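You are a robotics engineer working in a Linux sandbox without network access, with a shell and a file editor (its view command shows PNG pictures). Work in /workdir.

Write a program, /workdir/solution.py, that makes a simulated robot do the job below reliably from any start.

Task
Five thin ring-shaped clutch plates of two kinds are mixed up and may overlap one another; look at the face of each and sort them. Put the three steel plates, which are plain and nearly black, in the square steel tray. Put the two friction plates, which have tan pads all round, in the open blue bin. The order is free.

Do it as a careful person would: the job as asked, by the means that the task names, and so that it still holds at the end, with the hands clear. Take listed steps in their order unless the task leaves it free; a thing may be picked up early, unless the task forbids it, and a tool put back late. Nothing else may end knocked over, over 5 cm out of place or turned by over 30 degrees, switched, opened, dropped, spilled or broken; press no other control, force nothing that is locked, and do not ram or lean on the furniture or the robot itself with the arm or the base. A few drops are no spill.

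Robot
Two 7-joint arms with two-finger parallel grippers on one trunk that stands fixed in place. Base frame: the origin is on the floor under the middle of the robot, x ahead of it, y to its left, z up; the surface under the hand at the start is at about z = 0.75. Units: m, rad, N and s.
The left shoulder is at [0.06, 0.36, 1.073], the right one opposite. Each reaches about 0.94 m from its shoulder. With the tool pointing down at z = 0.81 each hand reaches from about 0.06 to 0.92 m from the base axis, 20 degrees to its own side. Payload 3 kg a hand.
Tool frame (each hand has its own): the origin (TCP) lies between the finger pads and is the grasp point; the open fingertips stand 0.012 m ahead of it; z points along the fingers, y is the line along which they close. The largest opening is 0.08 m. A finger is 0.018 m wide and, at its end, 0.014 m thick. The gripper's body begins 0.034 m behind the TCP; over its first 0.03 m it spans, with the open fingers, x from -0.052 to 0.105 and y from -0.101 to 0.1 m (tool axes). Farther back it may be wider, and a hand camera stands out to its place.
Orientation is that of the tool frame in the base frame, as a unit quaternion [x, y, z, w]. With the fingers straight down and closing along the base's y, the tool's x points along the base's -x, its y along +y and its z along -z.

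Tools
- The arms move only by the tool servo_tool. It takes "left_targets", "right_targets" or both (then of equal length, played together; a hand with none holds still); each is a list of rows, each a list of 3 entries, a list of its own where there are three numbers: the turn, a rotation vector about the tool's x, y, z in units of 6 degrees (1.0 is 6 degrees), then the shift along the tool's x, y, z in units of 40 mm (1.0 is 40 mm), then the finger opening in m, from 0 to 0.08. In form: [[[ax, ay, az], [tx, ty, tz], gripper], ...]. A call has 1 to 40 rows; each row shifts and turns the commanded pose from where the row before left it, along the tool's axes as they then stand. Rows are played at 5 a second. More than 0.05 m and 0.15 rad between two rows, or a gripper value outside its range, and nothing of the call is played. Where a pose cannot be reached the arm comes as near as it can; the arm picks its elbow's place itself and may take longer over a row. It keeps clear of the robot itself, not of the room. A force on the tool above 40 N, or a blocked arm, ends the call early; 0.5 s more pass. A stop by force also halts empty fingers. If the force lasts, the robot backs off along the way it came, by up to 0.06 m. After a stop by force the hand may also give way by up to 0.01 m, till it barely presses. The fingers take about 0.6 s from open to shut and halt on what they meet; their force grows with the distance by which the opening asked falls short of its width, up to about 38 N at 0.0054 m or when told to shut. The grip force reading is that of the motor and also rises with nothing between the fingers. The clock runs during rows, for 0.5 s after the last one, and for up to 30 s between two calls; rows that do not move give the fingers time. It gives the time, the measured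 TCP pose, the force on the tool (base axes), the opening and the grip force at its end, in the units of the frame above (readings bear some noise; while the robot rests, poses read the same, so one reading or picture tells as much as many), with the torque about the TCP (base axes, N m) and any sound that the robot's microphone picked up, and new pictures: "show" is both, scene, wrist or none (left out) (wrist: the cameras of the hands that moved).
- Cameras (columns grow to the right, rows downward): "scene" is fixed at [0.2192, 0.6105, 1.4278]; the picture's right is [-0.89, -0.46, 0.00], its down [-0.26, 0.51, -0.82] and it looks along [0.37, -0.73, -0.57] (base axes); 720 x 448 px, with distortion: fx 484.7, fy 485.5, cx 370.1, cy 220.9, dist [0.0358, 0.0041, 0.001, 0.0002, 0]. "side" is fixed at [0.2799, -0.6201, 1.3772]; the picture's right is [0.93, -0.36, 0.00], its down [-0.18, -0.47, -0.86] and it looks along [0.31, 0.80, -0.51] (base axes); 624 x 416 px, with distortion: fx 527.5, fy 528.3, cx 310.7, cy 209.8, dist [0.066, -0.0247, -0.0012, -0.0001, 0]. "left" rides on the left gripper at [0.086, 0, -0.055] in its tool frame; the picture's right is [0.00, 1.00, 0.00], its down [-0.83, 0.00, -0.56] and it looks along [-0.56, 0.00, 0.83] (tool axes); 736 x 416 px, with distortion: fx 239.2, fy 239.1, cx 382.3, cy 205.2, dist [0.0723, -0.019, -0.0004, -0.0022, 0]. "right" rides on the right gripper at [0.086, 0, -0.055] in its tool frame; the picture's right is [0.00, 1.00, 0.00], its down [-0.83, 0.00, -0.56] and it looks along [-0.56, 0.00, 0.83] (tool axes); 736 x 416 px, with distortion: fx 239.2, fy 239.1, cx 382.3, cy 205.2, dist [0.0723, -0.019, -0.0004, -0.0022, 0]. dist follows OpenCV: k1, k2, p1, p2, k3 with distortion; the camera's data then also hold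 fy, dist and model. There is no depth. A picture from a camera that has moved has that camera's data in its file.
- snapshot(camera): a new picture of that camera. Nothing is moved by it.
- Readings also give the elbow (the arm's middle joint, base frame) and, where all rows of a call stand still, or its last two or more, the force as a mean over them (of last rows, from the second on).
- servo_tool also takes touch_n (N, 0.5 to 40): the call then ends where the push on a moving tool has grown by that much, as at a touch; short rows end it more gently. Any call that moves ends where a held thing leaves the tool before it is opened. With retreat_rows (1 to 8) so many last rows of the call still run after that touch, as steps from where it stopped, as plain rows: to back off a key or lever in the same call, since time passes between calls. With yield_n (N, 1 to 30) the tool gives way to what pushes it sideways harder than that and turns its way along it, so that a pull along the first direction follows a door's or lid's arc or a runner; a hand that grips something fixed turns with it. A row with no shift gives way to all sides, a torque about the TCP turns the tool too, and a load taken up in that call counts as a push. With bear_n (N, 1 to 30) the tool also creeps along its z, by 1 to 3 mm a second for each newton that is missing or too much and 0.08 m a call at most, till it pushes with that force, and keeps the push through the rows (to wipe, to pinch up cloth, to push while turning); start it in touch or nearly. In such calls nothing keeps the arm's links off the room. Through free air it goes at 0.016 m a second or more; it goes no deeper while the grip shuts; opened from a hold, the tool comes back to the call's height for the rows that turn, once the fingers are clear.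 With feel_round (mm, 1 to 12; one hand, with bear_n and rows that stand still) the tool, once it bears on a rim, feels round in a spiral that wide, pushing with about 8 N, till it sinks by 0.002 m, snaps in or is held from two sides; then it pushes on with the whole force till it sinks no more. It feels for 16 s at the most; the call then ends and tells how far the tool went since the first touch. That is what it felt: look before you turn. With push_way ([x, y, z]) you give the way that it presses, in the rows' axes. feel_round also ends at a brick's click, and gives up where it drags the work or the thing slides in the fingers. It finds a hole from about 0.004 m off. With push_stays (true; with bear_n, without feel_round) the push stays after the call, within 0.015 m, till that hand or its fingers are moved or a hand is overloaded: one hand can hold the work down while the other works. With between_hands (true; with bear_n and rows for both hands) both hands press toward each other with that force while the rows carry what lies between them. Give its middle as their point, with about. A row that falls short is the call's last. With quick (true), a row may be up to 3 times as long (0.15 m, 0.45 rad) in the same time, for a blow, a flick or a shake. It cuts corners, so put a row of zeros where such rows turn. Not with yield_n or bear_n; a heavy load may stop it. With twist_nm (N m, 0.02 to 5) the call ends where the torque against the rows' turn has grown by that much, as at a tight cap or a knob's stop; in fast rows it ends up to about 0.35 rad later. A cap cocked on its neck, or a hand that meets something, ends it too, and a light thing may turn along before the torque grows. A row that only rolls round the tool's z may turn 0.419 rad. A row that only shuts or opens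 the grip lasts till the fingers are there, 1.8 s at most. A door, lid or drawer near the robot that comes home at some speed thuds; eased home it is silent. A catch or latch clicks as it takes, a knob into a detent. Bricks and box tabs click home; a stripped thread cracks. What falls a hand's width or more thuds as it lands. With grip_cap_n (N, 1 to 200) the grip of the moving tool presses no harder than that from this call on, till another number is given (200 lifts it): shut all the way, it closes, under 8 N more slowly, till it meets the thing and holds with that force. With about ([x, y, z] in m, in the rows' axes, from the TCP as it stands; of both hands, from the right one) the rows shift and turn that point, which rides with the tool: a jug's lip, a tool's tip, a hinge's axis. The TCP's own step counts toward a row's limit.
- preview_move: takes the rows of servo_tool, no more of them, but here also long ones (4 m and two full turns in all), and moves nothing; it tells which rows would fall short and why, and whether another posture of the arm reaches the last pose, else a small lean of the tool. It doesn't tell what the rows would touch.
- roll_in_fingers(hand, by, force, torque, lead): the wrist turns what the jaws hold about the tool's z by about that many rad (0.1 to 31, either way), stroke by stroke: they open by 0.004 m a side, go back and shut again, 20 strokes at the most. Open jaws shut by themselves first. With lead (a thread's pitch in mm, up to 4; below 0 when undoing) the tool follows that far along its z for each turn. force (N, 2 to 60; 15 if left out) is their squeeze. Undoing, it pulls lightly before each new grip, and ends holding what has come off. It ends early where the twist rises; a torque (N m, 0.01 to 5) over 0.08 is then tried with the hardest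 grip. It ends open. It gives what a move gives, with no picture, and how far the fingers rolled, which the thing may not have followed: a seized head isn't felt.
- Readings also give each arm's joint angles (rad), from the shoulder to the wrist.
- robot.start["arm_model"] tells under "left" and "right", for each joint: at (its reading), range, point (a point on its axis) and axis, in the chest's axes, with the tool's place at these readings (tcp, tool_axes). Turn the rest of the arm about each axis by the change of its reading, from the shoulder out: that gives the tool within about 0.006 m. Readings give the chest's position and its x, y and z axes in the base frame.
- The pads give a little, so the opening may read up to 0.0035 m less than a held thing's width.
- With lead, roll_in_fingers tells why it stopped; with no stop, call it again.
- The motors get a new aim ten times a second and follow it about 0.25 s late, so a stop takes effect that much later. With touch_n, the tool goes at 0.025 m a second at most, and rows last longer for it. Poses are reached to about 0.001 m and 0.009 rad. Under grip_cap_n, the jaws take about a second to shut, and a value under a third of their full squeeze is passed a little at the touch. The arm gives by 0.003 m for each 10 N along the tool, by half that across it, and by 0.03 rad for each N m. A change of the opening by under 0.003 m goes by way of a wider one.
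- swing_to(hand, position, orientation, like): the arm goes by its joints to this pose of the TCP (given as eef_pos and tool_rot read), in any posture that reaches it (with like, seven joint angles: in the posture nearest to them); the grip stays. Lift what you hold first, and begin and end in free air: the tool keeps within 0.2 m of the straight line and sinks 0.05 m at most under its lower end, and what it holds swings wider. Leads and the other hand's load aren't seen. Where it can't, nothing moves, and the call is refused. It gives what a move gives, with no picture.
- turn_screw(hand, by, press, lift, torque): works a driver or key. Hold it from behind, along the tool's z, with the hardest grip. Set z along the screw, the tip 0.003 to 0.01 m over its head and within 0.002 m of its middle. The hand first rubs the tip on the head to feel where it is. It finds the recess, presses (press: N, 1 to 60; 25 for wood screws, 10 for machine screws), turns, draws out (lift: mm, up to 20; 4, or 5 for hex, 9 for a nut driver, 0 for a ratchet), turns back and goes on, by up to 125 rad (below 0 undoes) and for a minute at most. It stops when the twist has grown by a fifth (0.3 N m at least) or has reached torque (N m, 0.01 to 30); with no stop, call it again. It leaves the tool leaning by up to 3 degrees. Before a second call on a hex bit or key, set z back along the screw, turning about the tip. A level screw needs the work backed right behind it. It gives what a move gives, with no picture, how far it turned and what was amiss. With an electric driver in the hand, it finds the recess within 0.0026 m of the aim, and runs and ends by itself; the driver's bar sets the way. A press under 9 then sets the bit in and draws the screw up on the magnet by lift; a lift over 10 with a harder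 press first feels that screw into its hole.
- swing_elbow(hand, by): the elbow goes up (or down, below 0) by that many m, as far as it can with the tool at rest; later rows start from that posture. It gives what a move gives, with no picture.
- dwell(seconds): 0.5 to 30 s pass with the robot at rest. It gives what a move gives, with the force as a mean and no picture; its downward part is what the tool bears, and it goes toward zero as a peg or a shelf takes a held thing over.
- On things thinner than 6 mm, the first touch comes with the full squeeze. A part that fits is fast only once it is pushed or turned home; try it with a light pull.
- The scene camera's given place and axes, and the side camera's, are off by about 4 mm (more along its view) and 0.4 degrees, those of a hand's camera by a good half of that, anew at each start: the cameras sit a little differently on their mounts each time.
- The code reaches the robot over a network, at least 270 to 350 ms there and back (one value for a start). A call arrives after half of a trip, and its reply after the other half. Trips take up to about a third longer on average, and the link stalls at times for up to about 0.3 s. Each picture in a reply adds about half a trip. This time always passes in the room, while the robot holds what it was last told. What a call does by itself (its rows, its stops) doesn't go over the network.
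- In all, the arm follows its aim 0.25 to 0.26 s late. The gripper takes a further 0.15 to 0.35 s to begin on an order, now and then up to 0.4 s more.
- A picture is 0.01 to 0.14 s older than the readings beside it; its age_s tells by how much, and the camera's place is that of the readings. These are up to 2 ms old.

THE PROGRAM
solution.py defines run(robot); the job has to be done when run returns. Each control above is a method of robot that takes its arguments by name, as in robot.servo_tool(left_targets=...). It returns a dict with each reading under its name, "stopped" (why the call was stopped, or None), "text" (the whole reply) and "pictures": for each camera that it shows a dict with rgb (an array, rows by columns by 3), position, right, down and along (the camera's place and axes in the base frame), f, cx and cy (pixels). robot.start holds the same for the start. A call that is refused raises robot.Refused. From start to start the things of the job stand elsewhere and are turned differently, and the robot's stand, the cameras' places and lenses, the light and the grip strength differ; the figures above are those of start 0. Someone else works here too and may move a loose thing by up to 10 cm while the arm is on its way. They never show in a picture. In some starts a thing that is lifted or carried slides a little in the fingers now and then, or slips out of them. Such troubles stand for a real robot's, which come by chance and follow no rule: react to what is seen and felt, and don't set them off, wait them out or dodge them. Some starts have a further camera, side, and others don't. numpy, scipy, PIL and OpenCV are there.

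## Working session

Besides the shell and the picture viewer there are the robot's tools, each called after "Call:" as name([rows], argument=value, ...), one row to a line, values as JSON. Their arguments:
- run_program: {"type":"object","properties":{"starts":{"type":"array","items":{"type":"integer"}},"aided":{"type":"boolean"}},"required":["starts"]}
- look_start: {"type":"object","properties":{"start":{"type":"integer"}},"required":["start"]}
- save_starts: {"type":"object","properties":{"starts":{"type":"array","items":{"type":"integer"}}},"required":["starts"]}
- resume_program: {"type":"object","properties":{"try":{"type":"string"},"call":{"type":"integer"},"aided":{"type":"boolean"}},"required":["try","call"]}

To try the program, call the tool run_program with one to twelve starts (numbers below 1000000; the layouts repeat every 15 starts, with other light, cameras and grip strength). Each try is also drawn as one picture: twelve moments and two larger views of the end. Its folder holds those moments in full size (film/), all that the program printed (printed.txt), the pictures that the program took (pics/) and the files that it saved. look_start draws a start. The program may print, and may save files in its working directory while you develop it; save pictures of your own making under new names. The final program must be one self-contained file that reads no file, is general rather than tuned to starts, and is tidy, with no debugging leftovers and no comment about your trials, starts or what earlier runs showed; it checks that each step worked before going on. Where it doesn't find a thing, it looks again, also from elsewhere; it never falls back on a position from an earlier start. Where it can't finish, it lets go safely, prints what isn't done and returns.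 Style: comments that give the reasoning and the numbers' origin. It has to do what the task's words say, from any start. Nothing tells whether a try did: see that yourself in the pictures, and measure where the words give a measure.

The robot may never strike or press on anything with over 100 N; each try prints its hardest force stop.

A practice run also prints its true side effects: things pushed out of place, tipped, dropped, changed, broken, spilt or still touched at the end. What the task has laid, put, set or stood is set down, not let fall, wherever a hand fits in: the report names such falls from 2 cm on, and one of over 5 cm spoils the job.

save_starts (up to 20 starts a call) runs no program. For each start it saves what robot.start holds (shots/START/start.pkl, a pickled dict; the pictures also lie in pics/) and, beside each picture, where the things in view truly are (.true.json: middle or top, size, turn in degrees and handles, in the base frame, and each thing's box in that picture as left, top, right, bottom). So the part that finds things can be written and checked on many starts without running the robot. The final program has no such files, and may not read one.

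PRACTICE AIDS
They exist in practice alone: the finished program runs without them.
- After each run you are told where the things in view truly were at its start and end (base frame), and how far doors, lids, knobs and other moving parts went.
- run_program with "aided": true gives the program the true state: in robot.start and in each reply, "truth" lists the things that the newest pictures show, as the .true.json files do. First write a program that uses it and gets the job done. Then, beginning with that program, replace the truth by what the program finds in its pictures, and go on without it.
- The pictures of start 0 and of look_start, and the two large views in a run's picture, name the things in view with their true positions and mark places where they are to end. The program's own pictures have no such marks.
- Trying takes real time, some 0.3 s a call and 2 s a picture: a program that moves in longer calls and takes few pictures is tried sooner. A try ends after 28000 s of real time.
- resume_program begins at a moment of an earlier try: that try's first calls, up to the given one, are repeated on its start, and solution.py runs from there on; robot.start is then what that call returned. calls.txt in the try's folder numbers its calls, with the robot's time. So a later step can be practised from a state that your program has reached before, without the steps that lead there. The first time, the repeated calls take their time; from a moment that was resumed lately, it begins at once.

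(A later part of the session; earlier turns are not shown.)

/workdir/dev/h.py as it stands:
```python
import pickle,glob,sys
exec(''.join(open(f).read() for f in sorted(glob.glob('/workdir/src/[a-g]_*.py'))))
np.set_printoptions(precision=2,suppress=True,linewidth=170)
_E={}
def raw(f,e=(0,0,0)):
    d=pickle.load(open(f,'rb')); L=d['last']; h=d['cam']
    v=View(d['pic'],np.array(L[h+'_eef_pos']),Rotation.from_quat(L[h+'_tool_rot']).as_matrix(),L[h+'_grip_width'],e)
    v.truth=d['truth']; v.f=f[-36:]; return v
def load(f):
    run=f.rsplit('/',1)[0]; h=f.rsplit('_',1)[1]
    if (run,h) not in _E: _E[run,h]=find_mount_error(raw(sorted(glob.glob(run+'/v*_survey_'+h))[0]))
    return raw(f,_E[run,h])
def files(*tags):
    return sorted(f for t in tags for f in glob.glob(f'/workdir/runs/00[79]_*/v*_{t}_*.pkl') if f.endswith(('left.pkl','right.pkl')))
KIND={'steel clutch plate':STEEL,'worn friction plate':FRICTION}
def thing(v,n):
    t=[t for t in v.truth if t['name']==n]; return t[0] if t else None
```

```bash
cd /workdir && cat dev/build.sh && wc -l src/*.py && cat src/a_head.py src/b_view.py src/c_plates.py
```

```text
#!/bin/bash
cd /workdir; cat src/[a-g]_*.py > solution.py
if [ -n "$1" ]; then
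  sed -i 's/^    return tray$/    _score[0] = best; return tray/; s/^    return found if share/    _score[0] = share; return found if share/' solution.py
  cat dev/wrap.py >> solution.py
  [ "$1" != dev ] && cat dev/$1.py >> solution.py
fi
python3 -c "import ast;ast.parse(open('/workdir/solution.py').read())" && wc -l solution.py
  100 src/a_head.py
  108 src/b_view.py
   97 src/c_plates.py
  116 src/d_boxes.py
  134 src/e_plan.py
  139 src/f_arm.py
  196 src/g_job.py
  890 total
"""Sort five clutch plates: the steel ones into the tray, the friction ones into the bin.

Each round surveys the bench with both hand cameras, takes the plate that lies on top
and sets it down in its container.  A steel plate is held from inside its hole and is
carried low.  A friction plate is drawn a little over the bench's edge, as one would a coin,
and pinched across its rim: the hand does not fit into the bin, so it leans through the
bin's open end until the plate's far edge rests on the floor.

Lengths are in m and angles in degrees.  The sizes of the things and of the hand are
measured from camera pictures, unless the robot's data sheet is named.
"""
from dataclasses import dataclass

import cv2
import numpy as np
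from scipy.ndimage import maximum_filter, uniform_filter1d
from scipy.optimize import minimize
from scipy.spatial.transform import Rotation

STEEL, FRICTION = "steel", "friction"
WANTED = {STEEL: 3, FRICTION: 2}

BENCH = 0.75                    # height of the work top (data sheet)
FLOOR = BENCH + 0.004           # floor of either container; also the mean height of piled plates
AREA = (0.36, 1.0, -0.62, 0.62)  # x and y limits of what the arms can reach on the bench

OUTER = 0.0533                  # outer radius of both kinds of plate
TEETH = 0.0413                  # radius of a steel plate's toothed hole
RIM = 0.0485                    # radius of the middle of a friction plate's rim
BEATS = 36                      # pads, or teeth, round one plate

TRAY_HALF, TRAY_TOP = 0.084, BENCH + 0.04
BIN_HALF, BIN_TOP = np.array([0.074, 0.117]), BENCH + 0.125
BIN_FRONT = BENCH + 0.07        # top of the low wall at the bin's open end, its own -y

TIP = 0.012                     # the fingertips stand this far ahead of the TCP (data sheet)
DOWN = np.diag([-1.0, 1.0, -1.0])  # fingers down, closing along y, camera on the robot's side
UP = np.array([0.0, 0.0, 1.0])
ANGLES = np.radians(np.arange(360))
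CIRCLE = np.stack([np.cos(ANGLES), np.sin(ANGLES), 0 * ANGLES], -1)


def turn(axis, degrees):
    return Rotation.from_euler(axis, degrees, degrees=True).as_matrix()


def upright(yaw):
    return turn("z", yaw) @ DOWN


def above(place, z):
    return np.array([place[0], place[1], z])


def apart(a, b):
    """Level distance between two places."""
    return float(np.hypot(a[0] - b[0], a[1] - b[1]))


def wrap(angle, period):
    return (angle + period / 2) % period - period / 2


class Trouble(Exception):
    """A step did not work; the round is given up and the bench is surveyed anew."""


@dataclass(eq=False)
class Plate:
    kind: str
    centre: np.ndarray
    score: float
    cover: float = 0.0   # about how many plates are seen to lie on it


@dataclass(eq=False)
class Box:
    """The tray or the bin; its centre lies on the bench."""
    centre: np.ndarray
    yaw: float
    half: np.ndarray
    top: float

    def local(self, points):
        return (np.asarray(points) - self.centre) @ turn("z", self.yaw)

    def world(self, points):
        return np.asarray(points) @ turn("z", self.yaw).T + self.centre

    def holds(self, place):
        # A plate inside has its centre at least its radius, less some slack, from the walls.
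        return bool((np.abs(self.local(place)[:2]) < self.half - 0.03).all())

    def gap(self, points, hollow=False):
        """Least distance of the points from the solid box, or from its walls alone."""
        q = self.local(points)
        level = (np.abs(q[..., :2]) - self.half).max(-1)
        level = np.abs(level + 0.002) - 0.002 if hollow else level
        return float(np.maximum(level, q[..., 2] + BENCH - self.top).min())


# ---------------------------------------------------------------- pictures

class View:
    """A hand camera's picture, read at points in space."""

    def __init__(self, picture, tcp, tool, opening, mount_error=(0, 0, 0)):
        self.tcp, self.tool, self.opening = tcp, tool, opening
        self.eye = np.array(picture["position"], float) + tool @ mount_error
        self.axes = np.array([picture["right"], picture["down"], picture["along"]], float)
        self.focal = np.array([picture["f"], picture.get("fy", picture["f"])])
        self.middle = np.array([picture["cx"], picture["cy"]])
        self.dist = picture.get("dist", [0] * 5)
        self.rgb = np.asarray(picture["rgb"])[..., :3].astype(np.float32)
        # Logarithms make contrast independent of exposure; 20 keeps the grain of black down.
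        self.log = np.log(self.rgb + 20)
        self.grey = self.log.mean(2)
        self.free = self._unhidden()

    def _unhidden(self):
        """Mask of the pixels that the fingers and the gripper's body leave free."""
        free = np.ones(self.grey.shape, np.uint8)
        # Sections through one finger, with 2 mm to spare: (inner y, outer y, z).
        sections = [(-0.002, 0.016, 0.014), (-0.002, 0.018, -0.008), (0.004, 0.035, -0.04)]
        for side in (-1, 1):
            for pair in (sections[:2], sections[1:]):
                corners = np.array([[x, side * (self.opening / 2 + y), z] for x in (-0.011, 0.011)
                                    for inner, outer, z in pair for y in (inner, outer)])
                outline = self.pixels(self.tcp + corners @ self.tool.T).astype(np.int32)
                cv2.fillConvexPoly(free, cv2.convexHull(outline), 0)
        free[int(self.middle[1] + 0.76 * self.focal[1]):] = 0
        return free

    def hide_plate(self, centre):
        """Leave out what a held plate hides, with 5 mm for its lugs and for sliding."""
        ring = np.zeros_like(self.free)
        for radius, value in ((RIM + 0.01, 1), (RIM - 0.01, 0)):
            outline = self.pixels(self.tcp + (centre + radius * CIRCLE) @ self.tool.T)
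            cv2.fillPoly(ring, [outline.astype(np.int32)], value)
        self.free[ring > 0] = 0

    def pixels(self, points):
        q = (points - self.eye) @ self.axes.T
        depth = np.maximum(q[..., 2], 1e-3)
        # The lens model folds back far outside the picture, so such rays are clipped.
        x, y = np.clip(q[..., 0] / depth, -1.9, 1.9), np.clip(q[..., 1] / depth, -1.3, 1.3)
        k1, k2, p1, p2, k3 = self.dist
        r2 = x * x + y * y
        gain = 1 + r2 * (k1 + r2 * (k2 + r2 * k3))
        u = x * gain + 2 * p1 * x * y + p2 * (r2 + 2 * x * x)
        v = y * gain + p1 * (r2 + 2 * y * y) + 2 * p2 * x * y
        return (np.stack([u, v], -1) * self.focal + self.middle).astype(np.float32)

    def read(self, image, points):
        """Values of the image at a 2-D array of points, and which of them are in sight."""
        at = self.pixels(points)
        values = cv2.remap(image, at, None, cv2.INTER_LINEAR, borderMode=cv2.BORDER_REPLICATE)
        return values, cv2.remap(self.free, at, None, cv2.INTER_NEAREST) > 0


def level_grid(area, z, step):
    x, y = np.meshgrid(np.arange(*area[:2], step), np.arange(*area[2:], step), indexing="ij")
    return np.stack([x, y, np.full_like(x, z)], -1)


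def around(place, reach):
    return place[0] - reach, place[0] + reach, place[1] - reach, place[1] + reach


def edge_field(view, grid, floor, spread=0.0):
    """Edge directions as (cos, sin) of the doubled angle, near 1 long for any clear edge.

    Glare turns black steel white, so neither an edge's sign nor its strength counts.
    """
    image, seen = view.read(view.log, grid)
    image = cv2.GaussianBlur(image, (0, 0), 1.0)
    gx, gy = cv2.Sobel(image, -1, 0, 1, scale=1 / 8), cv2.Sobel(image, -1, 1, 0, scale=1 / 8)
    products = np.stack([(gx * gx).mean(2), (gy * gy).mean(2), (gx * gy).mean(2)], -1)
    if spread:   # merges the two flanks of a thin line
        products = cv2.GaussianBlur(products, (0, 0), spread)
    xx, yy, xy = np.moveaxis(products, -1, 0)
    seen = cv2.erode(seen.astype(np.uint8), np.ones((5, 5), np.uint8))
    weight = seen / (xx + yy + floor ** 2)
    return (xx - yy) * weight, 2 * xy * weight, seen


def find_mount_error(view):
    """Where the camera really sits on the hand, from the seams of the two finger pads.

    Each dark pad meets its light finger in a V that shows against any background.  The
    camera is shifted until both Vs lie where the fingers' shape puts them.
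    """
    t = np.linspace(0.001, 0.014, 14)[:, None]
    corner = np.array([0.0088, view.opening / 2 + 0.009, -0.0053])
    seam = np.vstack([corner + t * [0, 0, 1], corner - t * [1, 0, 0]])
    seam = np.vstack([seam, seam * [1, -1, 1]])
    outward = np.sign(seam) * [0, 0.0008, 0]
    best = np.zeros(3)
    for span, step in ((0.009, 0.001), (0.001, 0.0002)):
        steps = np.arange(-span, span + step / 2, step)
        shifts = best + np.stack(np.meshgrid(steps, steps, steps), -1).reshape(-1, 3)
        light, dark = (view.read(view.grey, view.tcp + (line - shifts[:, None]) @ view.tool.T)[0]
                       for line in (seam + outward, seam - outward))
        contrast = np.minimum(light - dark, 0.9).reshape(len(shifts), 4, -1).mean(2)
        index = np.argmax(contrast.mean(1) + contrast.min(1))
        best = shifts[index]
    return best if contrast[index].min() > 0.3 else np.zeros(3)


# ---------------------------------------------------------------- plates

PAD_RADII = np.array([0.046, 0.0475, 0.049, 0.0505])
TOOTH_RADII = TEETH + np.array([-0.001, 0, 0.001])


def beat(view, centre, radii):
    """The 36-fold pattern along a circle, for each degree a phasor up to 1 long."""
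    values, seen = view.read(view.grey, centre + radii[:, None, None] * CIRCLE)
    period = 360 // BEATS
    wave = values.mean(0)
    wave = 2 * (wave - uniform_filter1d(wave, period, mode="wrap")) * np.exp(-1j * BEATS * ANGLES)
    wave = uniform_filter1d(wave, period, mode="wrap")
    return wave / (np.abs(wave) + 0.04) * seen.all(0)   # 0.04: ripple of grain alone


def find_plates(view, area=AREA):
    """Plates that lie about level, each with its kind read from its face.

    Friction plates are found by their ring of pads, steel ones by two concentric edges
    round a face without pads.  The map has one pixel to the millimetre.
    """
    grid = level_grid(area, FLOOR, 0.001)
    kx, ky = np.mgrid[-58:59, -58:59] * 0.001
    radius, angle = np.hypot(kx, ky), np.arctan2(ky, kx)

    def match(image, ring, wave):
        kernel = (ring * wave / ring.sum()).astype(np.float32)
        return cv2.filter2D(image.astype(np.float32), -1, kernel, borderType=cv2.BORDER_CONSTANT)

    def edge_at(r):
        ring = np.exp(-0.5 * ((radius - r) / 0.0008) ** 2)
        return match(cos2, ring, np.cos(2 * angle)) + match(sin2, ring, np.sin(2 * angle))

    def peaks(response, least):
        i, j = np.nonzero((response == maximum_filter(response, 9)) & (response > least))
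        return sorted(zip(i, j), key=lambda at: -response[at])[:20]

    cos2, sin2, seen = edge_field(view, grid, 0.03)
    edges = edge_at(OUTER) + 0.5 * edge_at(TEETH)
    grey = view.read(view.grey, grid)[0]
    fine = (grey - cv2.GaussianBlur(grey, (0, 0), 3)) * seen
    band = 1.0 * (np.abs(radius - RIM) <= 0.003)
    pads = np.hypot(match(fine, band, np.cos(BEATS * angle)), match(fine, band, np.sin(BEATS * angle)))

    # Scores are about the share of the circle that fits, and at least half of it has to.
    found = [Plate(FRICTION, grid[at], abs(beat(view, grid[at], PAD_RADII).mean())) for at in peaks(pads, 0.03)]
    for at in peaks(edges, 0.5):
        if abs(beat(view, grid[at], PAD_RADII).mean()) < 0.3:
            teeth = abs(beat(view, grid[at], TOOTH_RADII).mean())
            found.append(Plate(STEEL, grid[at], (edges[at] + 0.5 * teeth) / 1.65))
    found = distinct([plate for plate in found if plate.score > 0.5])
    for plate in found:   # within one picture, as two cameras can disagree by half a rim's width
        plate.cover = covered(view, plate, found)
    return found


def distinct(plates):
    """Keep the best sighting of each plate; a ring also echoes up to 2 cm off its centre."""
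    kept = []
    for plate in sorted(plates, key=lambda p: -p.score):
        same = [other for other in kept if other.kind == plate.kind and apart(other.centre, plate.centre) < 0.02]
        if same:   # the best picture of it may have missed the plate on top
            same[0].cover = max(same[0].cover, plate.cover)
        else:
            kept.append(plate)
    return kept


def pads_showing(view, plate, other):
    """Share of a friction plate's pad pattern that shows where another plate crosses it."""
    points = plate.centre + np.linspace(0.045, 0.0515, 8)[:, None, None] * CIRCLE
    grey, seen = view.read(view.grey, points)
    phase = np.angle(beat(view, plate.centre, PAD_RADII).mean())
    pattern = np.broadcast_to(np.cos(BEATS * ANGLES + phase), grey.shape)
    off = np.abs(np.linalg.norm(points - other.centre, axis=-1) - 0.048)
    side = np.cross(other.centre - plate.centre, points - plate.centre)[..., 2] > 0
    shares = []
    for half in (side & seen, ~side & seen):   # two rings cross twice, in different light
        crossing, beside = half & (off < 0.004), half & (off > 0.008) & (off < 0.025)
        if crossing.sum() > 20 and beside.sum() > 20:
            there, nearby = (np.polyfit(pattern[part], grey[part], 1)[0] for part in (crossing, beside))
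            shares.append(np.clip(there / max(nearby, 0.05), 0, 1))
    return float(np.mean(shares)) if shares else 0.5


def covered(view, plate, plates):
    """About how many plates are seen to lie on this one.  Steel on steel cannot be told."""
    count = 0.0
    for other in plates:
        if other is not plate and apart(other.centre, plate.centre) < 2 * OUTER:
            signs = [1 - pads_showing(view, plate, other)] if plate.kind == FRICTION else []
            signs += [pads_showing(view, other, plate)] if other.kind == FRICTION else []
            count += max(0.0, 2 * np.mean(signs) - 1) if signs else 0.0
    return count
```

```bash
cd /workdir && cat src/d_boxes.py src/e_plan.py src/f_arm.py
```

```text
# ---------------------------------------------------------------- tray and bin

def find_tray(views, area=AREA, yaws=range(0, 90, 3), least=0.43):
    """The square whose four sides best follow edges at the height of the tray's rim, or None.

    Three perfect sides score 0.375, so for the usual least score all four have to show.
    """
    step = 0.002
    half, straight = round(TRAY_HALF / step), 65   # 13 cm of a side are straight, the corners round
    # The rim's shine and the shade under it are centred 5 mm below its top.
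    grid = level_grid(np.add(area, [-0.12, 0.12, -0.12, 0.12]), TRAY_TOP - 0.005, step)
    fields = sum(np.stack(edge_field(view, grid, 0.04, spread=1.3), -1) for view in views)
    allowed = np.zeros(grid.shape[:2], np.float32)
    allowed[60:-60, 60:-60] = 1
    fields = np.dstack([fields, allowed]).astype(np.float32)
    size = int(np.hypot(*allowed.shape))
    best, tray = least, None
    for yaw in yaws:   # turn the map so that the sides run along its rows and columns
        spin = turn("z", -yaw)[:2, :2]
        warp = np.c_[spin, np.array(allowed.shape[::-1]) / 2 - spin @ [size / 2, size / 2]]
        cos2, sin2, seen, inside = cv2.split(
            cv2.warpAffine(fields, warp, (size, size), flags=cv2.INTER_LINEAR | cv2.WARP_INVERSE_MAP))
        across = cv2.addWeighted(cos2, np.cos(np.radians(2 * yaw)), sin2, np.sin(np.radians(2 * yaw)), 0)
        sides = []
        for axis, sign, window in ((0, 1, (straight, 1)), (1, -1, (1, straight))):
            line = sign * cv2.blur(across, window) / np.maximum(cv2.blur(seen, window), 0.6)
            sides += [np.roll(line, half, axis), np.roll(line, -half, axis)]
        score = (sum(sides) / 4 + np.minimum.reduce(sides)) / 2 * inside
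        _, peak, _, at = cv2.minMaxLoc(score)
        if peak > best:
            centre = grid[0, 0, :2] + step * (warp @ [*at, 1])[::-1]
            best, tray = peak, Box(above(centre, BENCH), yaw, np.full(2, TRAY_HALF), TRAY_TOP)
    return tray


def blueness(view):
    """1 on the bin's saturated blue, 0 on greys, browns and the bench's teal legs."""
    red, green, blue = np.moveaxis(cv2.GaussianBlur(view.rgb, (0, 0), 0.7), -1, 0)
    share = (blue - np.maximum(red, green)) / (blue + np.maximum(red, green) + 10)
    return np.clip((share - 0.06) / 0.12, 0, 1).astype(np.float32)


def bin_parts():
    """Corners of the bin's convex parts in its own frame."""
    (x, y), top, low = BIN_HALF, BIN_TOP - BENCH, BIN_FRONT - BENCH
    spans = [((-x + 0.002, x - 0.002), (-y, y - 0.004), (0, low)),   # body, up to the low front
             ((-x, x), (y - 0.01, y), (top, top))]                   # rear rim
    parts = [[[a, b, c] for a in xs for b in ys for c in zs] for xs, ys, zs in spans]
    parts[1] += [[side * (x - 0.002), y - 0.005, 0] for side in (-1, 1)]
    for side in (-1, 1):   # side wall, and the 11 mm by which it turns in at the open end
        parts.append([[side * (x - dx), b, top] for dx in (0, 0.004) for b in (-y, y)]
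                     + [[side * (x - 0.002), b, 0] for b in (-y, y - 0.005)])
        parts.append([[side * (x - dx), dy - y, z] for dx in (0.002, 0.011) for dy in (0, 0.003) for z in (low, top)])
    return [np.array(part, float) for part in parts]


BIN_PARTS = bin_parts()


class BinOutline:
    """Compares the bin's outline, as one camera would see it, with the blue in its picture."""

    def __init__(self, view, near, step):
        self.eye, self.step = view.eye, step
        grid = level_grid(around(self.flatten(above(near, BENCH + 0.06)), 0.22), BIN_TOP, step)
        self.origin = grid[0, 0, :2]
        blue, self.seen = view.read(blueness(view), grid)
        self.blue = (2 * blue - 1) * self.seen
        # Summed over the outline, this peaks where the blue falls off most steeply, which
        # no threshold or colour cast shifts.
        chroma = view.read(view.rgb[..., 2] - view.rgb[..., :2].mean(2), grid)[0]
        seen = self.seen.astype(np.float32)
        mean = cv2.GaussianBlur(chroma * seen, (0, 0), 3) / (cv2.GaussianBlur(seen, (0, 0), 3) + 1e-6)
        self.slope = (chroma - mean) * seen

    def flatten(self, points):
        """Where the rays to these points pass the height of the bin's rim."""
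        scale = (self.eye[2] - BIN_TOP) / (self.eye[2] - points[..., 2:])
        return self.eye[:2] + (points[..., :2] - self.eye[:2]) * scale

    def draw(self, box):
        mask = np.zeros(self.seen.shape, np.uint8)
        for part in BIN_PARTS:
            corners = (self.flatten(box.world(part)) - self.origin)[:, ::-1] / self.step
            cv2.fillConvexPoly(mask, cv2.convexHull(np.round(corners * 16).astype(np.int32)), 1, shift=4)
        return mask > 0


def fit_bin(views, near, yaws):
    """The bin, fitted by its outline from a first guess, or None."""
    def box(pose):
        return Box(np.array([pose[0], pose[1], BENCH]), pose[2], BIN_HALF, BIN_TOP)

    def climb(outlines, votes, pose, size):
        simplex = np.vstack([pose, pose + size * np.diag([1, 1, 500])])
        return minimize(lambda p: -sum(getattr(o, votes)[o.draw(box(p))].sum() for o in outlines), pose,
                        method="Nelder-Mead", options={"initial_simplex": simplex, "maxfev": 120})

    coarse = [BinOutline(view, near, 0.003) for view in views]
    pose = min((climb(coarse, "blue", np.array([near[0], near[1], yaw]), 0.02) for yaw in yaws),
               key=lambda result: result.fun).x
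    fine = [BinOutline(view, pose, 0.001) for view in views]
    found = box(climb(fine, "slope", climb(fine, "blue", pose, 0.003).x, 0.002).x)
    inside = np.concatenate([o.blue[o.draw(found) & o.seen] for o in fine])
    share = (1 + inside.sum() / max(inside.size, 5000)) / 2   # of at least 50 square centimetres
    return found if share > 2 / 3 else None   # glare and the plates in it take away some blue


def find_bin(views):
    """The bin is the one large blue patch over the bench."""
    grid = level_grid(AREA, BENCH + 0.06, 0.005)
    blue = sum(np.multiply(*view.read(blueness(view), grid)) for view in views)
    blue = cv2.GaussianBlur(blue, (0, 0), 10)
    return fit_bin(views, grid[np.unravel_index(blue.argmax(), blue.shape)], range(0, 360, 45))


# ---------------------------------------------------------------- room for the hand

OPEN = 0.08
# Fingers' opening on the way down: 9 mm short of the teeth, or 8 mm off either side of the rim.
READY = {STEEL: 0.036, FRICTION: 0.026}
# The fingers' backs meet the teeth at an opening of 0.0525.  They are spread slowly and only
# a little farther, since a hard push on so thin an edge would flip the plate off them.
SPREAD = (0.041, 0.046, 0.0505, 0.055)
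CAGE = 0.016                      # 3 mm off either side of the rim, which then just follows along
DRAW = 0.15                       # the farthest that a plate is drawn towards the bench's edge
DEEPER = 0.006                    # past the edge the fingers sink this far: 9 mm of pad on the rim, not 3
CARRY = TRAY_TOP + TIP + 0.007    # just over the tray's rim, and under 5 cm above the bench
CLEAR = BIN_TOP + TIP + 0.033     # fingertips, and a drooping plate, pass over the bin
SLACK = 0.004                     # error in a container's place: half a degree, seen from 0.45 m
TRIES = 4                         # at one plate in one place


def slab(xs, ys, z):
    x, y = np.meshgrid(*(np.linspace(a, b, 2 + int((b - a) / 0.006)) for a, b in (xs, ys)))
    return np.stack([x, y, np.full_like(x, z)], -1).reshape(-1, 3)


def hand_points(opening):
    """Undersides of the hand's parts in the tool's frame."""
    tips, knuckles = opening / 2 + 0.014, opening / 2 + 0.026
    return np.vstack([slab((-0.009, 0.009), (-tips, tips), TIP),
                      slab((-0.01, 0.01), (-knuckles, knuckles), -0.008),
                      slab((-0.021, 0.021), (-0.101, 0.101), -0.034),   # body
                      slab((-0.052, 0.112), (-0.016, 0.016), -0.042),   # camera and the box opposite
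                      slab((-0.044, 0.044), (-0.044, 0.044), -0.108)])  # wrist


def bin_side(bin_):
    """On which side along the tool's y a pinched plate must lie to point into the bin."""
    return 1 if abs(wrap(bin_.yaw, 360)) <= 90 else -1


def in_hand(kind, bin_, depth=0.0):
    """The centre of a held plate in the tool's frame, if the fingertips reach this far below it."""
    return np.array([0, bin_side(bin_) * RIM if kind == FRICTION else 0, TIP - 0.003 - depth])


def grasp_pose(plate, yaw, bin_, z):
    tool = upright(yaw)
    return above(plate.centre - tool @ in_hand(plate.kind, bin_), z), tool


def can_draw(plate, yaw, plates, tray, bin_):
    """Whether a friction plate, held so, can be drawn straight to the edge on the robot's side."""
    # Held within 30 degrees of its nearest point, the plate keeps its centre over 1 cm inside the edge.
    if plate.kind == STEEL or abs(yaw + 90 * bin_side(bin_)) > 30:
        return False
    tcp, tool = grasp_pose(plate, yaw, bin_, BENCH + TIP)
    bulk = np.vstack([tcp + hand_points(CAGE) @ tool.T, plate.centre + OUTER * CIRCLE[::10]])
    swept = bulk - np.linspace(0, DRAW, 16)[:, None, None] * [1, 0, 0]
    # A plate that lies nearer to the edge could be pushed off it.
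    in_the_way = any(other.centre[0] < plate.centre[0] - 0.015
                     and abs(other.centre[1] - plate.centre[1]) < 2 * OUTER + 0.01 for other in plates)
    return not in_the_way and min(tray.gap(swept), bin_.gap(swept)) > SLACK


def grasps(plate, plates, tray, bin_, failed):
    """Pairs of the hand's yaw and whether to draw the plate to the edge, the best first.

    Best are those with room for the hand, a deep grip, and fingers that miss the other plates.
    """
    inner, outer = (READY[STEEL] / 2, TEETH) if plate.kind == STEEL else (0.005, READY[FRICTION] / 2 + 0.014)
    swept = np.vstack([slab((-0.009, 0.009), ys, 0) for ys in ((inner, outer), (-outer, -inner))])
    hand = hand_points(SPREAD[-1] if plate.kind == STEEL else READY[FRICTION])
    merit = {}
    for yaw in range(-135, 136, 15):
        tcp, tool = grasp_pose(plate, yaw, bin_, BENCH + TIP)
        room = min(bin_.gap(tcp + hand @ tool.T), tray.gap(tcp + hand @ tool.T, hollow=True))
        # With teeth and lugs, a rim reaches 9 mm to either side of its middle.
        free = [np.abs(np.linalg.norm((tcp + swept @ tool.T - other.centre)[:, :2], axis=1) - RIM).min() - 0.009
                for other in plates if other is not plate]
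        draw = len(failed) < TRIES / 2 and can_draw(plate, yaw, plates, tray, bin_)
        if room > SLACK:
            merit[yaw, draw] = (min(room, 0.012) + 0.02 * draw + min([0.005, *free])
                                - 4e-5 * abs(yaw) - 0.001 * failed.count(yaw))
    return sorted(merit, key=merit.get, reverse=True)


def tray_goal(tray, bin_, count):
    """The TCP and the hand's yaw for the next steel plate, at carrying height."""
    # Plates go 22 mm apart, so that each can still be seen; that leaves 1 cm to the walls.
    spot = above(tray.world(turn("z", 90 * count) @ [0.011, 0.011, 0]), CARRY)

    def merit(yaw):   # only over the tray itself is there sure to be no clutter
        hand = spot + hand_points(SPREAD[-1]) @ upright(yaw).T
        overhang = (np.abs(tray.local(hand)[:, :2]) - tray.half).max()
        return min(bin_.gap(hand), 0.03) - 0.2 * max(overhang, 0) - 3e-5 * abs(yaw)

    return spot, max(range(-90, 91, 15), key=merit)


def route_round(bin_, start, goal):
    """Pairs of TCP and yaw from start to goal that pass the bin on the robot's side of it."""
    bulk = np.vstack([hand_points(SPREAD[-1]), OUTER * CIRCLE[::10] + TIP * UP])

    def room(leg):
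        (a, yaw_a), (b, yaw_b) = leg
        return min(bin_.gap(a + s * (b - a) + bulk @ upright(yaw_a + s * (yaw_b - yaw_a)).T)
                   for s in np.linspace(0, 1, 2 + int(apart(a, b) / 0.03 + abs(yaw_b - yaw_a) / 15)))

    (x0, y0, z), (x1, y1, _) = start[0], goal[0]
    routes = []
    for back in np.arange(0, 0.11, 0.02):
        for aside in (0, 0.04, -0.04):
            route = [start, *((np.array([min(x0, x1) - back, y, z]), 0) for y in (y0, y1 + aside)), goal]
            least = min(0.025, *map(room, zip(route, route[1:])))
            if least > SLACK:   # going back leads towards the bench's edge, so it has to gain room
                routes.append((least - 0.03 * back - 0.01 * abs(aside), route))
    if not routes:
        raise Trouble("there is no room to pass the bin")
    return max(routes, key=lambda pair: pair[0])[1]


def over_bin(bin_):
    """From here the camera sees the whole bin, past a pinched plate."""
    return above(bin_.world([-0.005 * bin_side(bin_), -0.06, 0]), CLEAR), upright(wrap(bin_.yaw, 180))


def lean_pose(bin_, z, depth):
    """The hand's pose with the pinched plate's centre at this height in the bin.

    The numbers are those that bring a model of the hand deepest through the bin's open
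    end: turned by 15 degrees for the camera to pass a side wall, and leaning by 48.
    """
    side = bin_side(bin_)
    tool = upright(wrap(bin_.yaw, 180) + 15 * side) @ turn("x", 48 * side)
    return above(bin_.world([-0.0045 * side, -0.03, 0]), z) - tool @ in_hand(FRICTION, bin_, depth), tool


# ---------------------------------------------------------------- moving

class Arm:
    """One arm and its camera.  Moves start from the measured pose, as one may fall short."""

    def __init__(self, robot, name, readings):
        self.robot, self.name, self.readings = robot, name, readings
        self.side = 1 if name == "left" else -1
        self.grip = OPEN
        self.mount_error = None
        self.load = None     # the kind of plate that the fingers were set on
        self.depth = 0.0     # how far the fingertips reach below that plate
        self.trail = []      # the poses by which it has come

    @property
    def tcp(self):
        return np.array(self.readings[f"{self.name}_eef_pos"])

    @property
    def tool(self):
        return Rotation.from_quat(self.readings[f"{self.name}_tool_rot"]).as_matrix()

    @property
    def width(self):
        return self.readings[f"{self.name}_grip_width"]

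    def holds(self):
        """Teeth keep the spread fingers 2.5 mm short; a rim is 10 mm wide, 15 at a lug."""
        return 0.05 < self.width < SPREAD[-1] - 0.001 if self.load == STEEL else 0.006 < self.width < 0.018

    def look(self):
        picture = self.robot.snapshot(camera=self.name)["pictures"][self.name]
        if self.mount_error is None:
            self.mount_error = find_mount_error(View(picture, self.tcp, self.tool, self.width))
        return View(picture, self.tcp, self.tool, self.width, self.mount_error)

    def spin_to(self, tool):
        return Rotation.from_matrix(self.tool.T @ tool).as_rotvec(degrees=True)

    def rows(self, poses):
        """Steps from pose to pose in the tool's axes, in units of 6 degrees and 40 mm."""
        return [[(Rotation.from_matrix(tool.T @ next_tool).as_rotvec(degrees=True) / 6).tolist(),
                 (tool.T @ (next_tcp - tcp) / 0.04).tolist(), self.grip]
                for (tcp, tool), (next_tcp, next_tool) in zip([(self.tcp, self.tool), *poses], poses)]

    def reaches(self, poses):
        reply = self.robot.preview_move(**{f"{self.name}_targets": self.rows(poses)})
        return not reply.get(f"{self.name} hand would fall short")

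    def play(self, rows, **options):
        """Returns why the robot stopped early, or None."""
        for first in range(0, len(rows), 40):
            try:
                self.readings.update(self.robot.servo_tool(
                    **{f"{self.name}_targets": rows[first:first + 40]}, show="none", **options))
            except self.robot.Refused as why:
                return str(why)
            if self.readings["stopped"]:
                return self.readings["stopped"]
        return None

    def set_grip(self, *openings):
        self.grip = openings[-1]
        for _ in range(3):   # a fingertip that scrapes the bench can set off a stop, which halts it
            if not self.play([[[0, 0, 0], [0, 0, 0], opening] for opening in openings]):
                return

    def glide(self, tcp, tool, step=0.04, **options):
        """One straight move.  It eases in and out, unless it feels for a touch."""
        shift, spin = tcp - self.tcp, self.spin_to(tool)
        shares = np.ones(int(max(np.linalg.norm(shift) / step, np.linalg.norm(spin) / 7)) + 1)
        if len(shares) > 2 and not options:
            shares = np.r_[1 / 3, 2 / 3, shares[2:], 2 / 3, 1 / 3]
        poses = [(self.tcp + s * shift, self.tool @ Rotation.from_rotvec(s * spin, degrees=True).as_matrix())
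                 for s in np.cumsum(shares) / shares.sum()]
        return self.play(self.rows(poses), **options)

    def go(self, tcp, tool, step=0.04, within=0.004, **options):
        """Move to a pose, and check that the hand got there with all that it carried."""
        for _ in range(3):
            stopped = self.glide(tcp, tool, step, **options)
            if stopped:
                raise Trouble(stopped)
            if self.load and not self.holds():
                raise Trouble(f"the {self.load} plate is not in the fingers")
            miss = np.linalg.norm(tcp - self.tcp)
            if miss < within and np.linalg.norm(self.spin_to(tool)) < 1:
                break
        if miss > within + 0.002 or np.linalg.norm(self.spin_to(tool)) > 2:
            raise Trouble(f"the {self.name} hand fell short of its goal")
        if self.load:
            self.trail.append((tcp, tool))

    def feel_down(self, lowest, highest, force=3):
        """Sink by a millimetre a row until a touch, which has to come below the highest TCP height."""
        goal, tool = above(self.tcp, lowest), self.tool
        for _ in range(2):   # so light a touch is close to the noise, so an early one is tried again
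            self.glide(goal, tool, 0.001, touch_n=force)
            if self.tcp[2] < highest:
                return
        raise Trouble(f"the {self.name} hand met something on its way down")

    def draw_over_edge(self):
        """Pull a caged rim towards the robot, 6 mm at a time, until the fingers can sink past the edge."""
        (x, y, _), tool, level = self.tcp, self.tool, BENCH + TIP
        self.set_grip(CAGE)
        for goal in x - np.arange(0.006, DRAW, 0.006):
            if self.tcp[2] < level - DEEPER / 2:
                return
            heights = np.arange(self.tcp[2] + 0.001, level - DEEPER - 0.0005, -0.001)
            # Coming 1 mm back takes the finger off the rim, which it would tip up as it sinks.
            path = np.array([[goal - 0.001, y, heights[0]]] + [[goal, y, z] for z in heights])
            self.play(self.rows([(tcp, tool) for tcp in path]), touch_n=4)
            if self.tcp[0] > goal + 0.009:   # more than a step behind
                raise Trouble("something stops the plate on its way to the edge")

    def let_go(self):
        if self.load:
            self.set_grip(READY[self.load])
        self.load, self.depth, self.trail = None, 0.0, []

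    def rise(self, z=CLEAR):
        self.glide(above(self.tcp, max(z, self.tcp[2])), self.tool, 0.025)

    def park(self):
        """High up and wide of the work, which the other forearm comes down on from above."""
        self.go(np.array([0.5, self.side * 0.42, 1.12]), DOWN, within=0.01)

    def back_out(self):
        """Take a held plate back the way it came, set it down, and lift the hand clear."""
        for pose in reversed(self.trail):
            if self.width < 0.006 or self.glide(*pose, 0.025):
                break
        if self.load and self.width > 0.006:
            self.glide(above(self.tcp, BENCH + TIP - 0.004), self.tool, 0.001, touch_n=3)
        self.let_go()
        self.rise(CLEAR + 0.06)   # a leaning hand hangs this much lower
```

```bash
cd /workdir && cat src/g_job.py; cat dev/t19.py; ls runs | tail -8
```

```text
# ---------------------------------------------------------------- the job

# TCP (x, y to the arm's own side, z) and pitch for a survey: first the whole bench from
# high up, then from two other places for what glare or the fingers may have hidden.
STATIONS = ((0.55, 0.2, 1.12, 8), (0.64, 0.3, 1.08, 15), (0.47, 0.18, 1.04, 8))
COVER_NOISE = 0.4   # less than half a plate's cover is put down to glare


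class Job:
    def __init__(self, robot):
        readings = dict(robot.start)
        self.arms = [Arm(robot, name, readings) for name in ("left", "right")]
        self.tray = self.bin = None
        self.loose = []                          # plates last seen outside their container
        self.done = {STEEL: 0, FRICTION: 0}      # plates known to be in it
        self.attempts = []                       # (place, yaw of the hand) of each failed round

    def home(self, kind):
        return self.tray if kind == STEEL else self.bin

    def nearer_first(self, box):
        return sorted(self.arms, key=lambda arm: -arm.side * box.centre[1])

    def failed(self, plate):
        return [yaw for place, yaw in self.attempts if apart(place, plate.centre) < 0.02]

    def survey(self):
        """Find both containers and all plates that are still to be sorted."""
        self.tray = self.bin = None
        plates = []
        for x, y, z, pitch in STATIONS:
            # An arm that has reached across has to leave before the other one comes.
            for arm in sorted(self.arms, key=lambda a: a.side * a.tcp[1]):
                arm.grip = OPEN
                arm.go(np.array([x, arm.side * y, z]), DOWN @ turn("y", pitch), within=0.01)
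            views = [arm.look() for arm in self.arms]
            plates = distinct(plates + [plate for view in views for plate in find_plates(view)])
            self.tray, self.bin = self.tray or find_tray(views), self.bin or find_bin(views)
            if self.tray and self.bin:
                self.loose = [plate for plate in plates if not self.home(plate.kind).holds(plate.centre)]
                if all(self.done[kind] + sum(p.kind == kind for p in self.loose) >= WANTED[kind] for kind in WANTED):
                    return
        if not (self.tray and self.bin):
            raise Trouble(f"the {'bin' if self.tray else 'tray'} was not found")

    def next_plate(self):
        """The uppermost plate, unless it has failed too often; lifting a lower one would throw it off."""
        free = [plate for plate in self.loose
                if plate.cover < min(p.cover for p in self.loose) + COVER_NOISE and len(self.failed(plate)) < TRIES]
        return min(free, key=lambda plate: plate.cover + COVER_NOISE * len(self.failed(plate)) / TRIES, default=None)

    def choose_grasp(self, plate):
        """The arm on the container's side if it reaches, with the other one out of its way."""
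        home = self.home(plate.kind)
        end = lean_pose(home, 0.79, DEEPER) if plate.kind == FRICTION else (above(home.centre, CARRY), DOWN)
        options = grasps(plate, self.loose, self.tray, self.bin, self.failed(plate))
        arms = self.nearer_first(home)
        for arm, other in (arms, arms[::-1]):
            other.park()
            for yaw, draw in options[:5]:
                if arm.reaches([grasp_pose(plate, yaw, self.bin, z) for z in (CLEAR, BENCH + TIP)] + [end]):
                    return arm, yaw, draw
        raise Trouble(f"neither hand can get at a {plate.kind} plate")

    @staticmethod
    def find_again(plate, view, within):
        """The same plate in a closer view; someone may have moved it meanwhile."""
        for seen in find_plates(view, around(plate.centre, 2 * OUTER)):
            if seen.kind == plate.kind and apart(seen.centre, plate.centre) < within:
                if seen.cover > plate.cover + COVER_NOISE:
                    raise Trouble(f"the {plate.kind} plate lies under another one")
                return seen
        raise Trouble(f"the {plate.kind} plate is not where it was")

    def pick(self, arm, plate, yaw, draw):
        # From here the camera looks straight down on the plate, whose height then does not matter.
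        arm.go(np.array([min(plate.centre[0] + 0.03, 0.68), plate.centre[1], 0.96]),
               DOWN @ turn("y", 20), within=0.01)
        view = arm.look()
        plate = self.find_again(plate, view, 0.012)
        bin_ = fit_bin([view], self.bin.centre, [self.bin.yaw])
        if bin_ and apart(bin_.centre, self.bin.centre) > 0.015:
            raise Trouble("the bin is not where it was")

        arm.grip = READY[plate.kind]
        arm.go(*grasp_pose(plate, yaw, self.bin, CLEAR))
        arm.go(*grasp_pose(plate, yaw, self.bin, 0.83))   # the lowest view of the whole plate
        plate.centre = (plate.centre + self.find_again(plate, arm.look(), 0.006).centre) / 2
        arm.go(*grasp_pose(plate, yaw, self.bin, BENCH + TIP + 0.014), 0.005, within=0.0012, touch_n=6)
        # The plates are only 2 to 3 mm thick, so the fingertips go down to what they lie on.
        arm.feel_down(BENCH + TIP - 0.005, BENCH + TIP + 0.01)
        lifted = above(arm.tcp, BENCH + TIP + 0.02)
        if draw:
            arm.draw_over_edge()
        arm.load, arm.depth = plate.kind, max(0.0, BENCH + TIP - arm.tcp[2])
        arm.set_grip(*(SPREAD if plate.kind == STEEL else [0.0]))
        if draw:   # straight up first; should the plate have to be put back, then not at the edge
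            arm.go(above(arm.tcp, lifted[2]), upright(yaw), 0.007)
            arm.trail.clear()
        arm.go(lifted, upright(yaw), 0.007)

    def lay_in_tray(self, arm, yaw, first_try):
        goal = tray_goal(self.tray, self.bin, self.done[STEEL])
        for tcp, yaw in route_round(self.bin, (above(arm.tcp, CARRY), yaw), goal):
            arm.go(tcp, upright(yaw), 0.025, within=0.003)
        # From so low, part of the rim is hidden, so less of it is asked for, and glare must
        # not bar a second try.  Under a plate that misses the tray, its rim is felt as well.
        if first_try and not find_tray([arm.look()], around(self.tray.centre, 0.01),
                                       self.tray.yaw + np.array([-3, 0, 3]), least=0.3):
            raise Trouble("the tray is not where it was")
        arm.feel_down(FLOOR + TIP - 0.006, FLOOR + TIP + 0.011)   # on the floor, or on other plates
        arm.let_go()
        arm.rise()

    def lay_in_bin(self, arm):
        arm.go(above(arm.tcp, CLEAR), arm.tool, 0.025)
        for _ in range(3):   # follow a bin that was moved, until two looks agree
            arm.go(*over_bin(self.bin), 0.025)
            view = arm.look()
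            view.hide_plate(in_hand(FRICTION, self.bin, arm.depth))
            before, self.bin = self.bin, fit_bin([view], self.bin.centre, [self.bin.yaw])
            if not self.bin or bin_side(self.bin) != bin_side(before):
                raise Trouble("the bin is not where it was")
            if apart(before.centre, self.bin.centre) < 2 * SLACK:
                break
        else:
            raise Trouble("the bin's place cannot be made out")
        # Leaning, the plate meets the floor with its centre 40 mm above it, 1 cm more if it droops.
        resting = FLOOR + 0.04
        arm.go(*lean_pose(self.bin, 0.9, arm.depth), 0.025, within=0.002)
        arm.go(*lean_pose(self.bin, resting + 0.022, arm.depth), 0.005, within=0.002, touch_n=6)
        z = lean_pose(self.bin, resting, arm.depth)[0][2]
        # In a weak grip the plate turns instead of pushing back, and 6 mm lower the hand meets the bin.
        arm.feel_down(z - 0.004, z + 0.016, force=2)
        # The hand gives way after a touch; the edge has to rest on the floor as the fingers open.
        arm.glide(above(arm.tcp, max(arm.tcp[2] - 0.0025, z - 0.005)), arm.tool, 0.001)
        arm.let_go()
        arm.rise(CLEAR + 0.07)
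        arm.go(*over_bin(self.bin), within=0.01)

    def count_inside(self, arm, kind):
        """Plates of this kind that a hand over their container sees in it."""
        home = self.home(kind)
        plates = find_plates(arm.look(), around(home.centre, 0.14))
        return sum(plate.kind == kind and home.holds(plate.centre) for plate in plates)

    def sort(self, plate):
        arm, yaw = None, None
        try:
            arm, yaw, draw = self.choose_grasp(plate)
            self.pick(arm, plate, yaw, draw)
            if plate.kind == STEEL:
                self.lay_in_tray(arm, yaw, not self.failed(plate))
            else:
                self.lay_in_bin(arm)
            inside = self.count_inside(arm, plate.kind)
            if not inside:
                raise Trouble(f"the {plate.kind} plate is not to be seen where it was laid")
            # Plates that lie on each other look like one, so the felt set-down counts too.
            self.done[plate.kind] = max(self.done[plate.kind] + 1, inside)
        except Trouble as why:
            print(f"Starting over: {why}")
            self.attempts.append((plate.centre, yaw))
            if arm:
                arm.back_out()

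    def recount(self, kind):
        """Look into a container from close by: a plate that slipped may have landed in it."""
        home = self.home(kind)
        arm, other = self.nearer_first(home)
        other.park()
        arm.go(*(over_bin(home) if kind == FRICTION else (above(home.centre, CLEAR), DOWN)), within=0.01)
        self.done[kind] = max(self.done[kind], self.count_inside(arm, kind))
        arm.park()


def run(robot):
    job = Job(robot)
    try:
        job.survey()
        for _ in range(TRIES * sum(WANTED.values())):
            plate = job.next_plate()
            if plate is None:
                break
            job.sort(plate)
            job.survey()
        for kind in WANTED:
            if job.done[kind] < WANTED[kind]:
                job.recount(kind)
    except Trouble as why:
        print(f"Stopping: {why}")
    for kind, name in ((STEEL, "tray"), (FRICTION, "bin")):
        left = max(WANTED[kind] - job.done[kind], sum(plate.kind == kind for plate in job.loose))
        print(f"Not done: {left} {kind} plate(s) not seen in the {name}." if left > 0
              else f"The {kind} plates are in the {name}.")
exec(open('/workdir/dev/h.py').read())
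exec(open('/workdir/src/c_plates.py').read().replace('plate.score > 0.5','plate.score > 0.25').replace('peaks(edges, 0.5)','peaks(edges, 0.35)'))
import re
from multiprocessing import Pool
def one(run):
    out=[]; L=open(run+'/log.txt').read().split('\n')
    if 'start52' in run: return out
    n=0
    for f in sorted(glob.glob(f'{run}/v*_pick_*.pkl')):
        v=load(f); mid=v.tcp[2]>0.9; k=n//2; n+=1
        exec(open('/workdir/dev/truth.py').read().split('src=open')[0],globals()); _,b=layout(num(run))
        c=b.centre+[-0.166,0.021+0.05*k,0]; kind=[STEEL,FRICTION][k%2]
        ps=find_plates(v,around(c,2*OUTER)); me=[p for p in ps if p.kind==kind and apart(p.centre,c)<0.012]
        true=[b.centre+[-0.166,0.021+0.05*j,0] for j in range(k,5)]
        ghost=max([p.score for p in ps if p.centre[0]<c[0]+0.06 and not any(apart(p.centre,t)<0.012 and p.kind==[STEEL,FRICTION][(k+j)%2] for j,t in enumerate(true))],default=0)
        out.append((k,mid,me[0].score if me else 0,ghost,me[0].cover if me else 0,f))
    return out
runs=sorted(r for r in glob.glob('/workdir/runs/0*') if re.search(r'/(014|015|020|021)_',r))
with Pool(2) as p: R=sum(p.map(one,runs),[])
for k in range(5):
    for mid in (True,False):
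        A=np.array([r[2:5] for r in R if r[0]==k and r[1]==mid]); print(k,'mid  ' if mid else 'hover',len(A),'score',np.percentile(A[:,0],[0,5,25,50]),'ghost',np.percentile(A[:,1],[50,90,100]),'cover',A[:,2].max().round(2))
021_start50
021_start51
021_start52
022_start12
022_start2
022_start4
022_start6
022_start8
```

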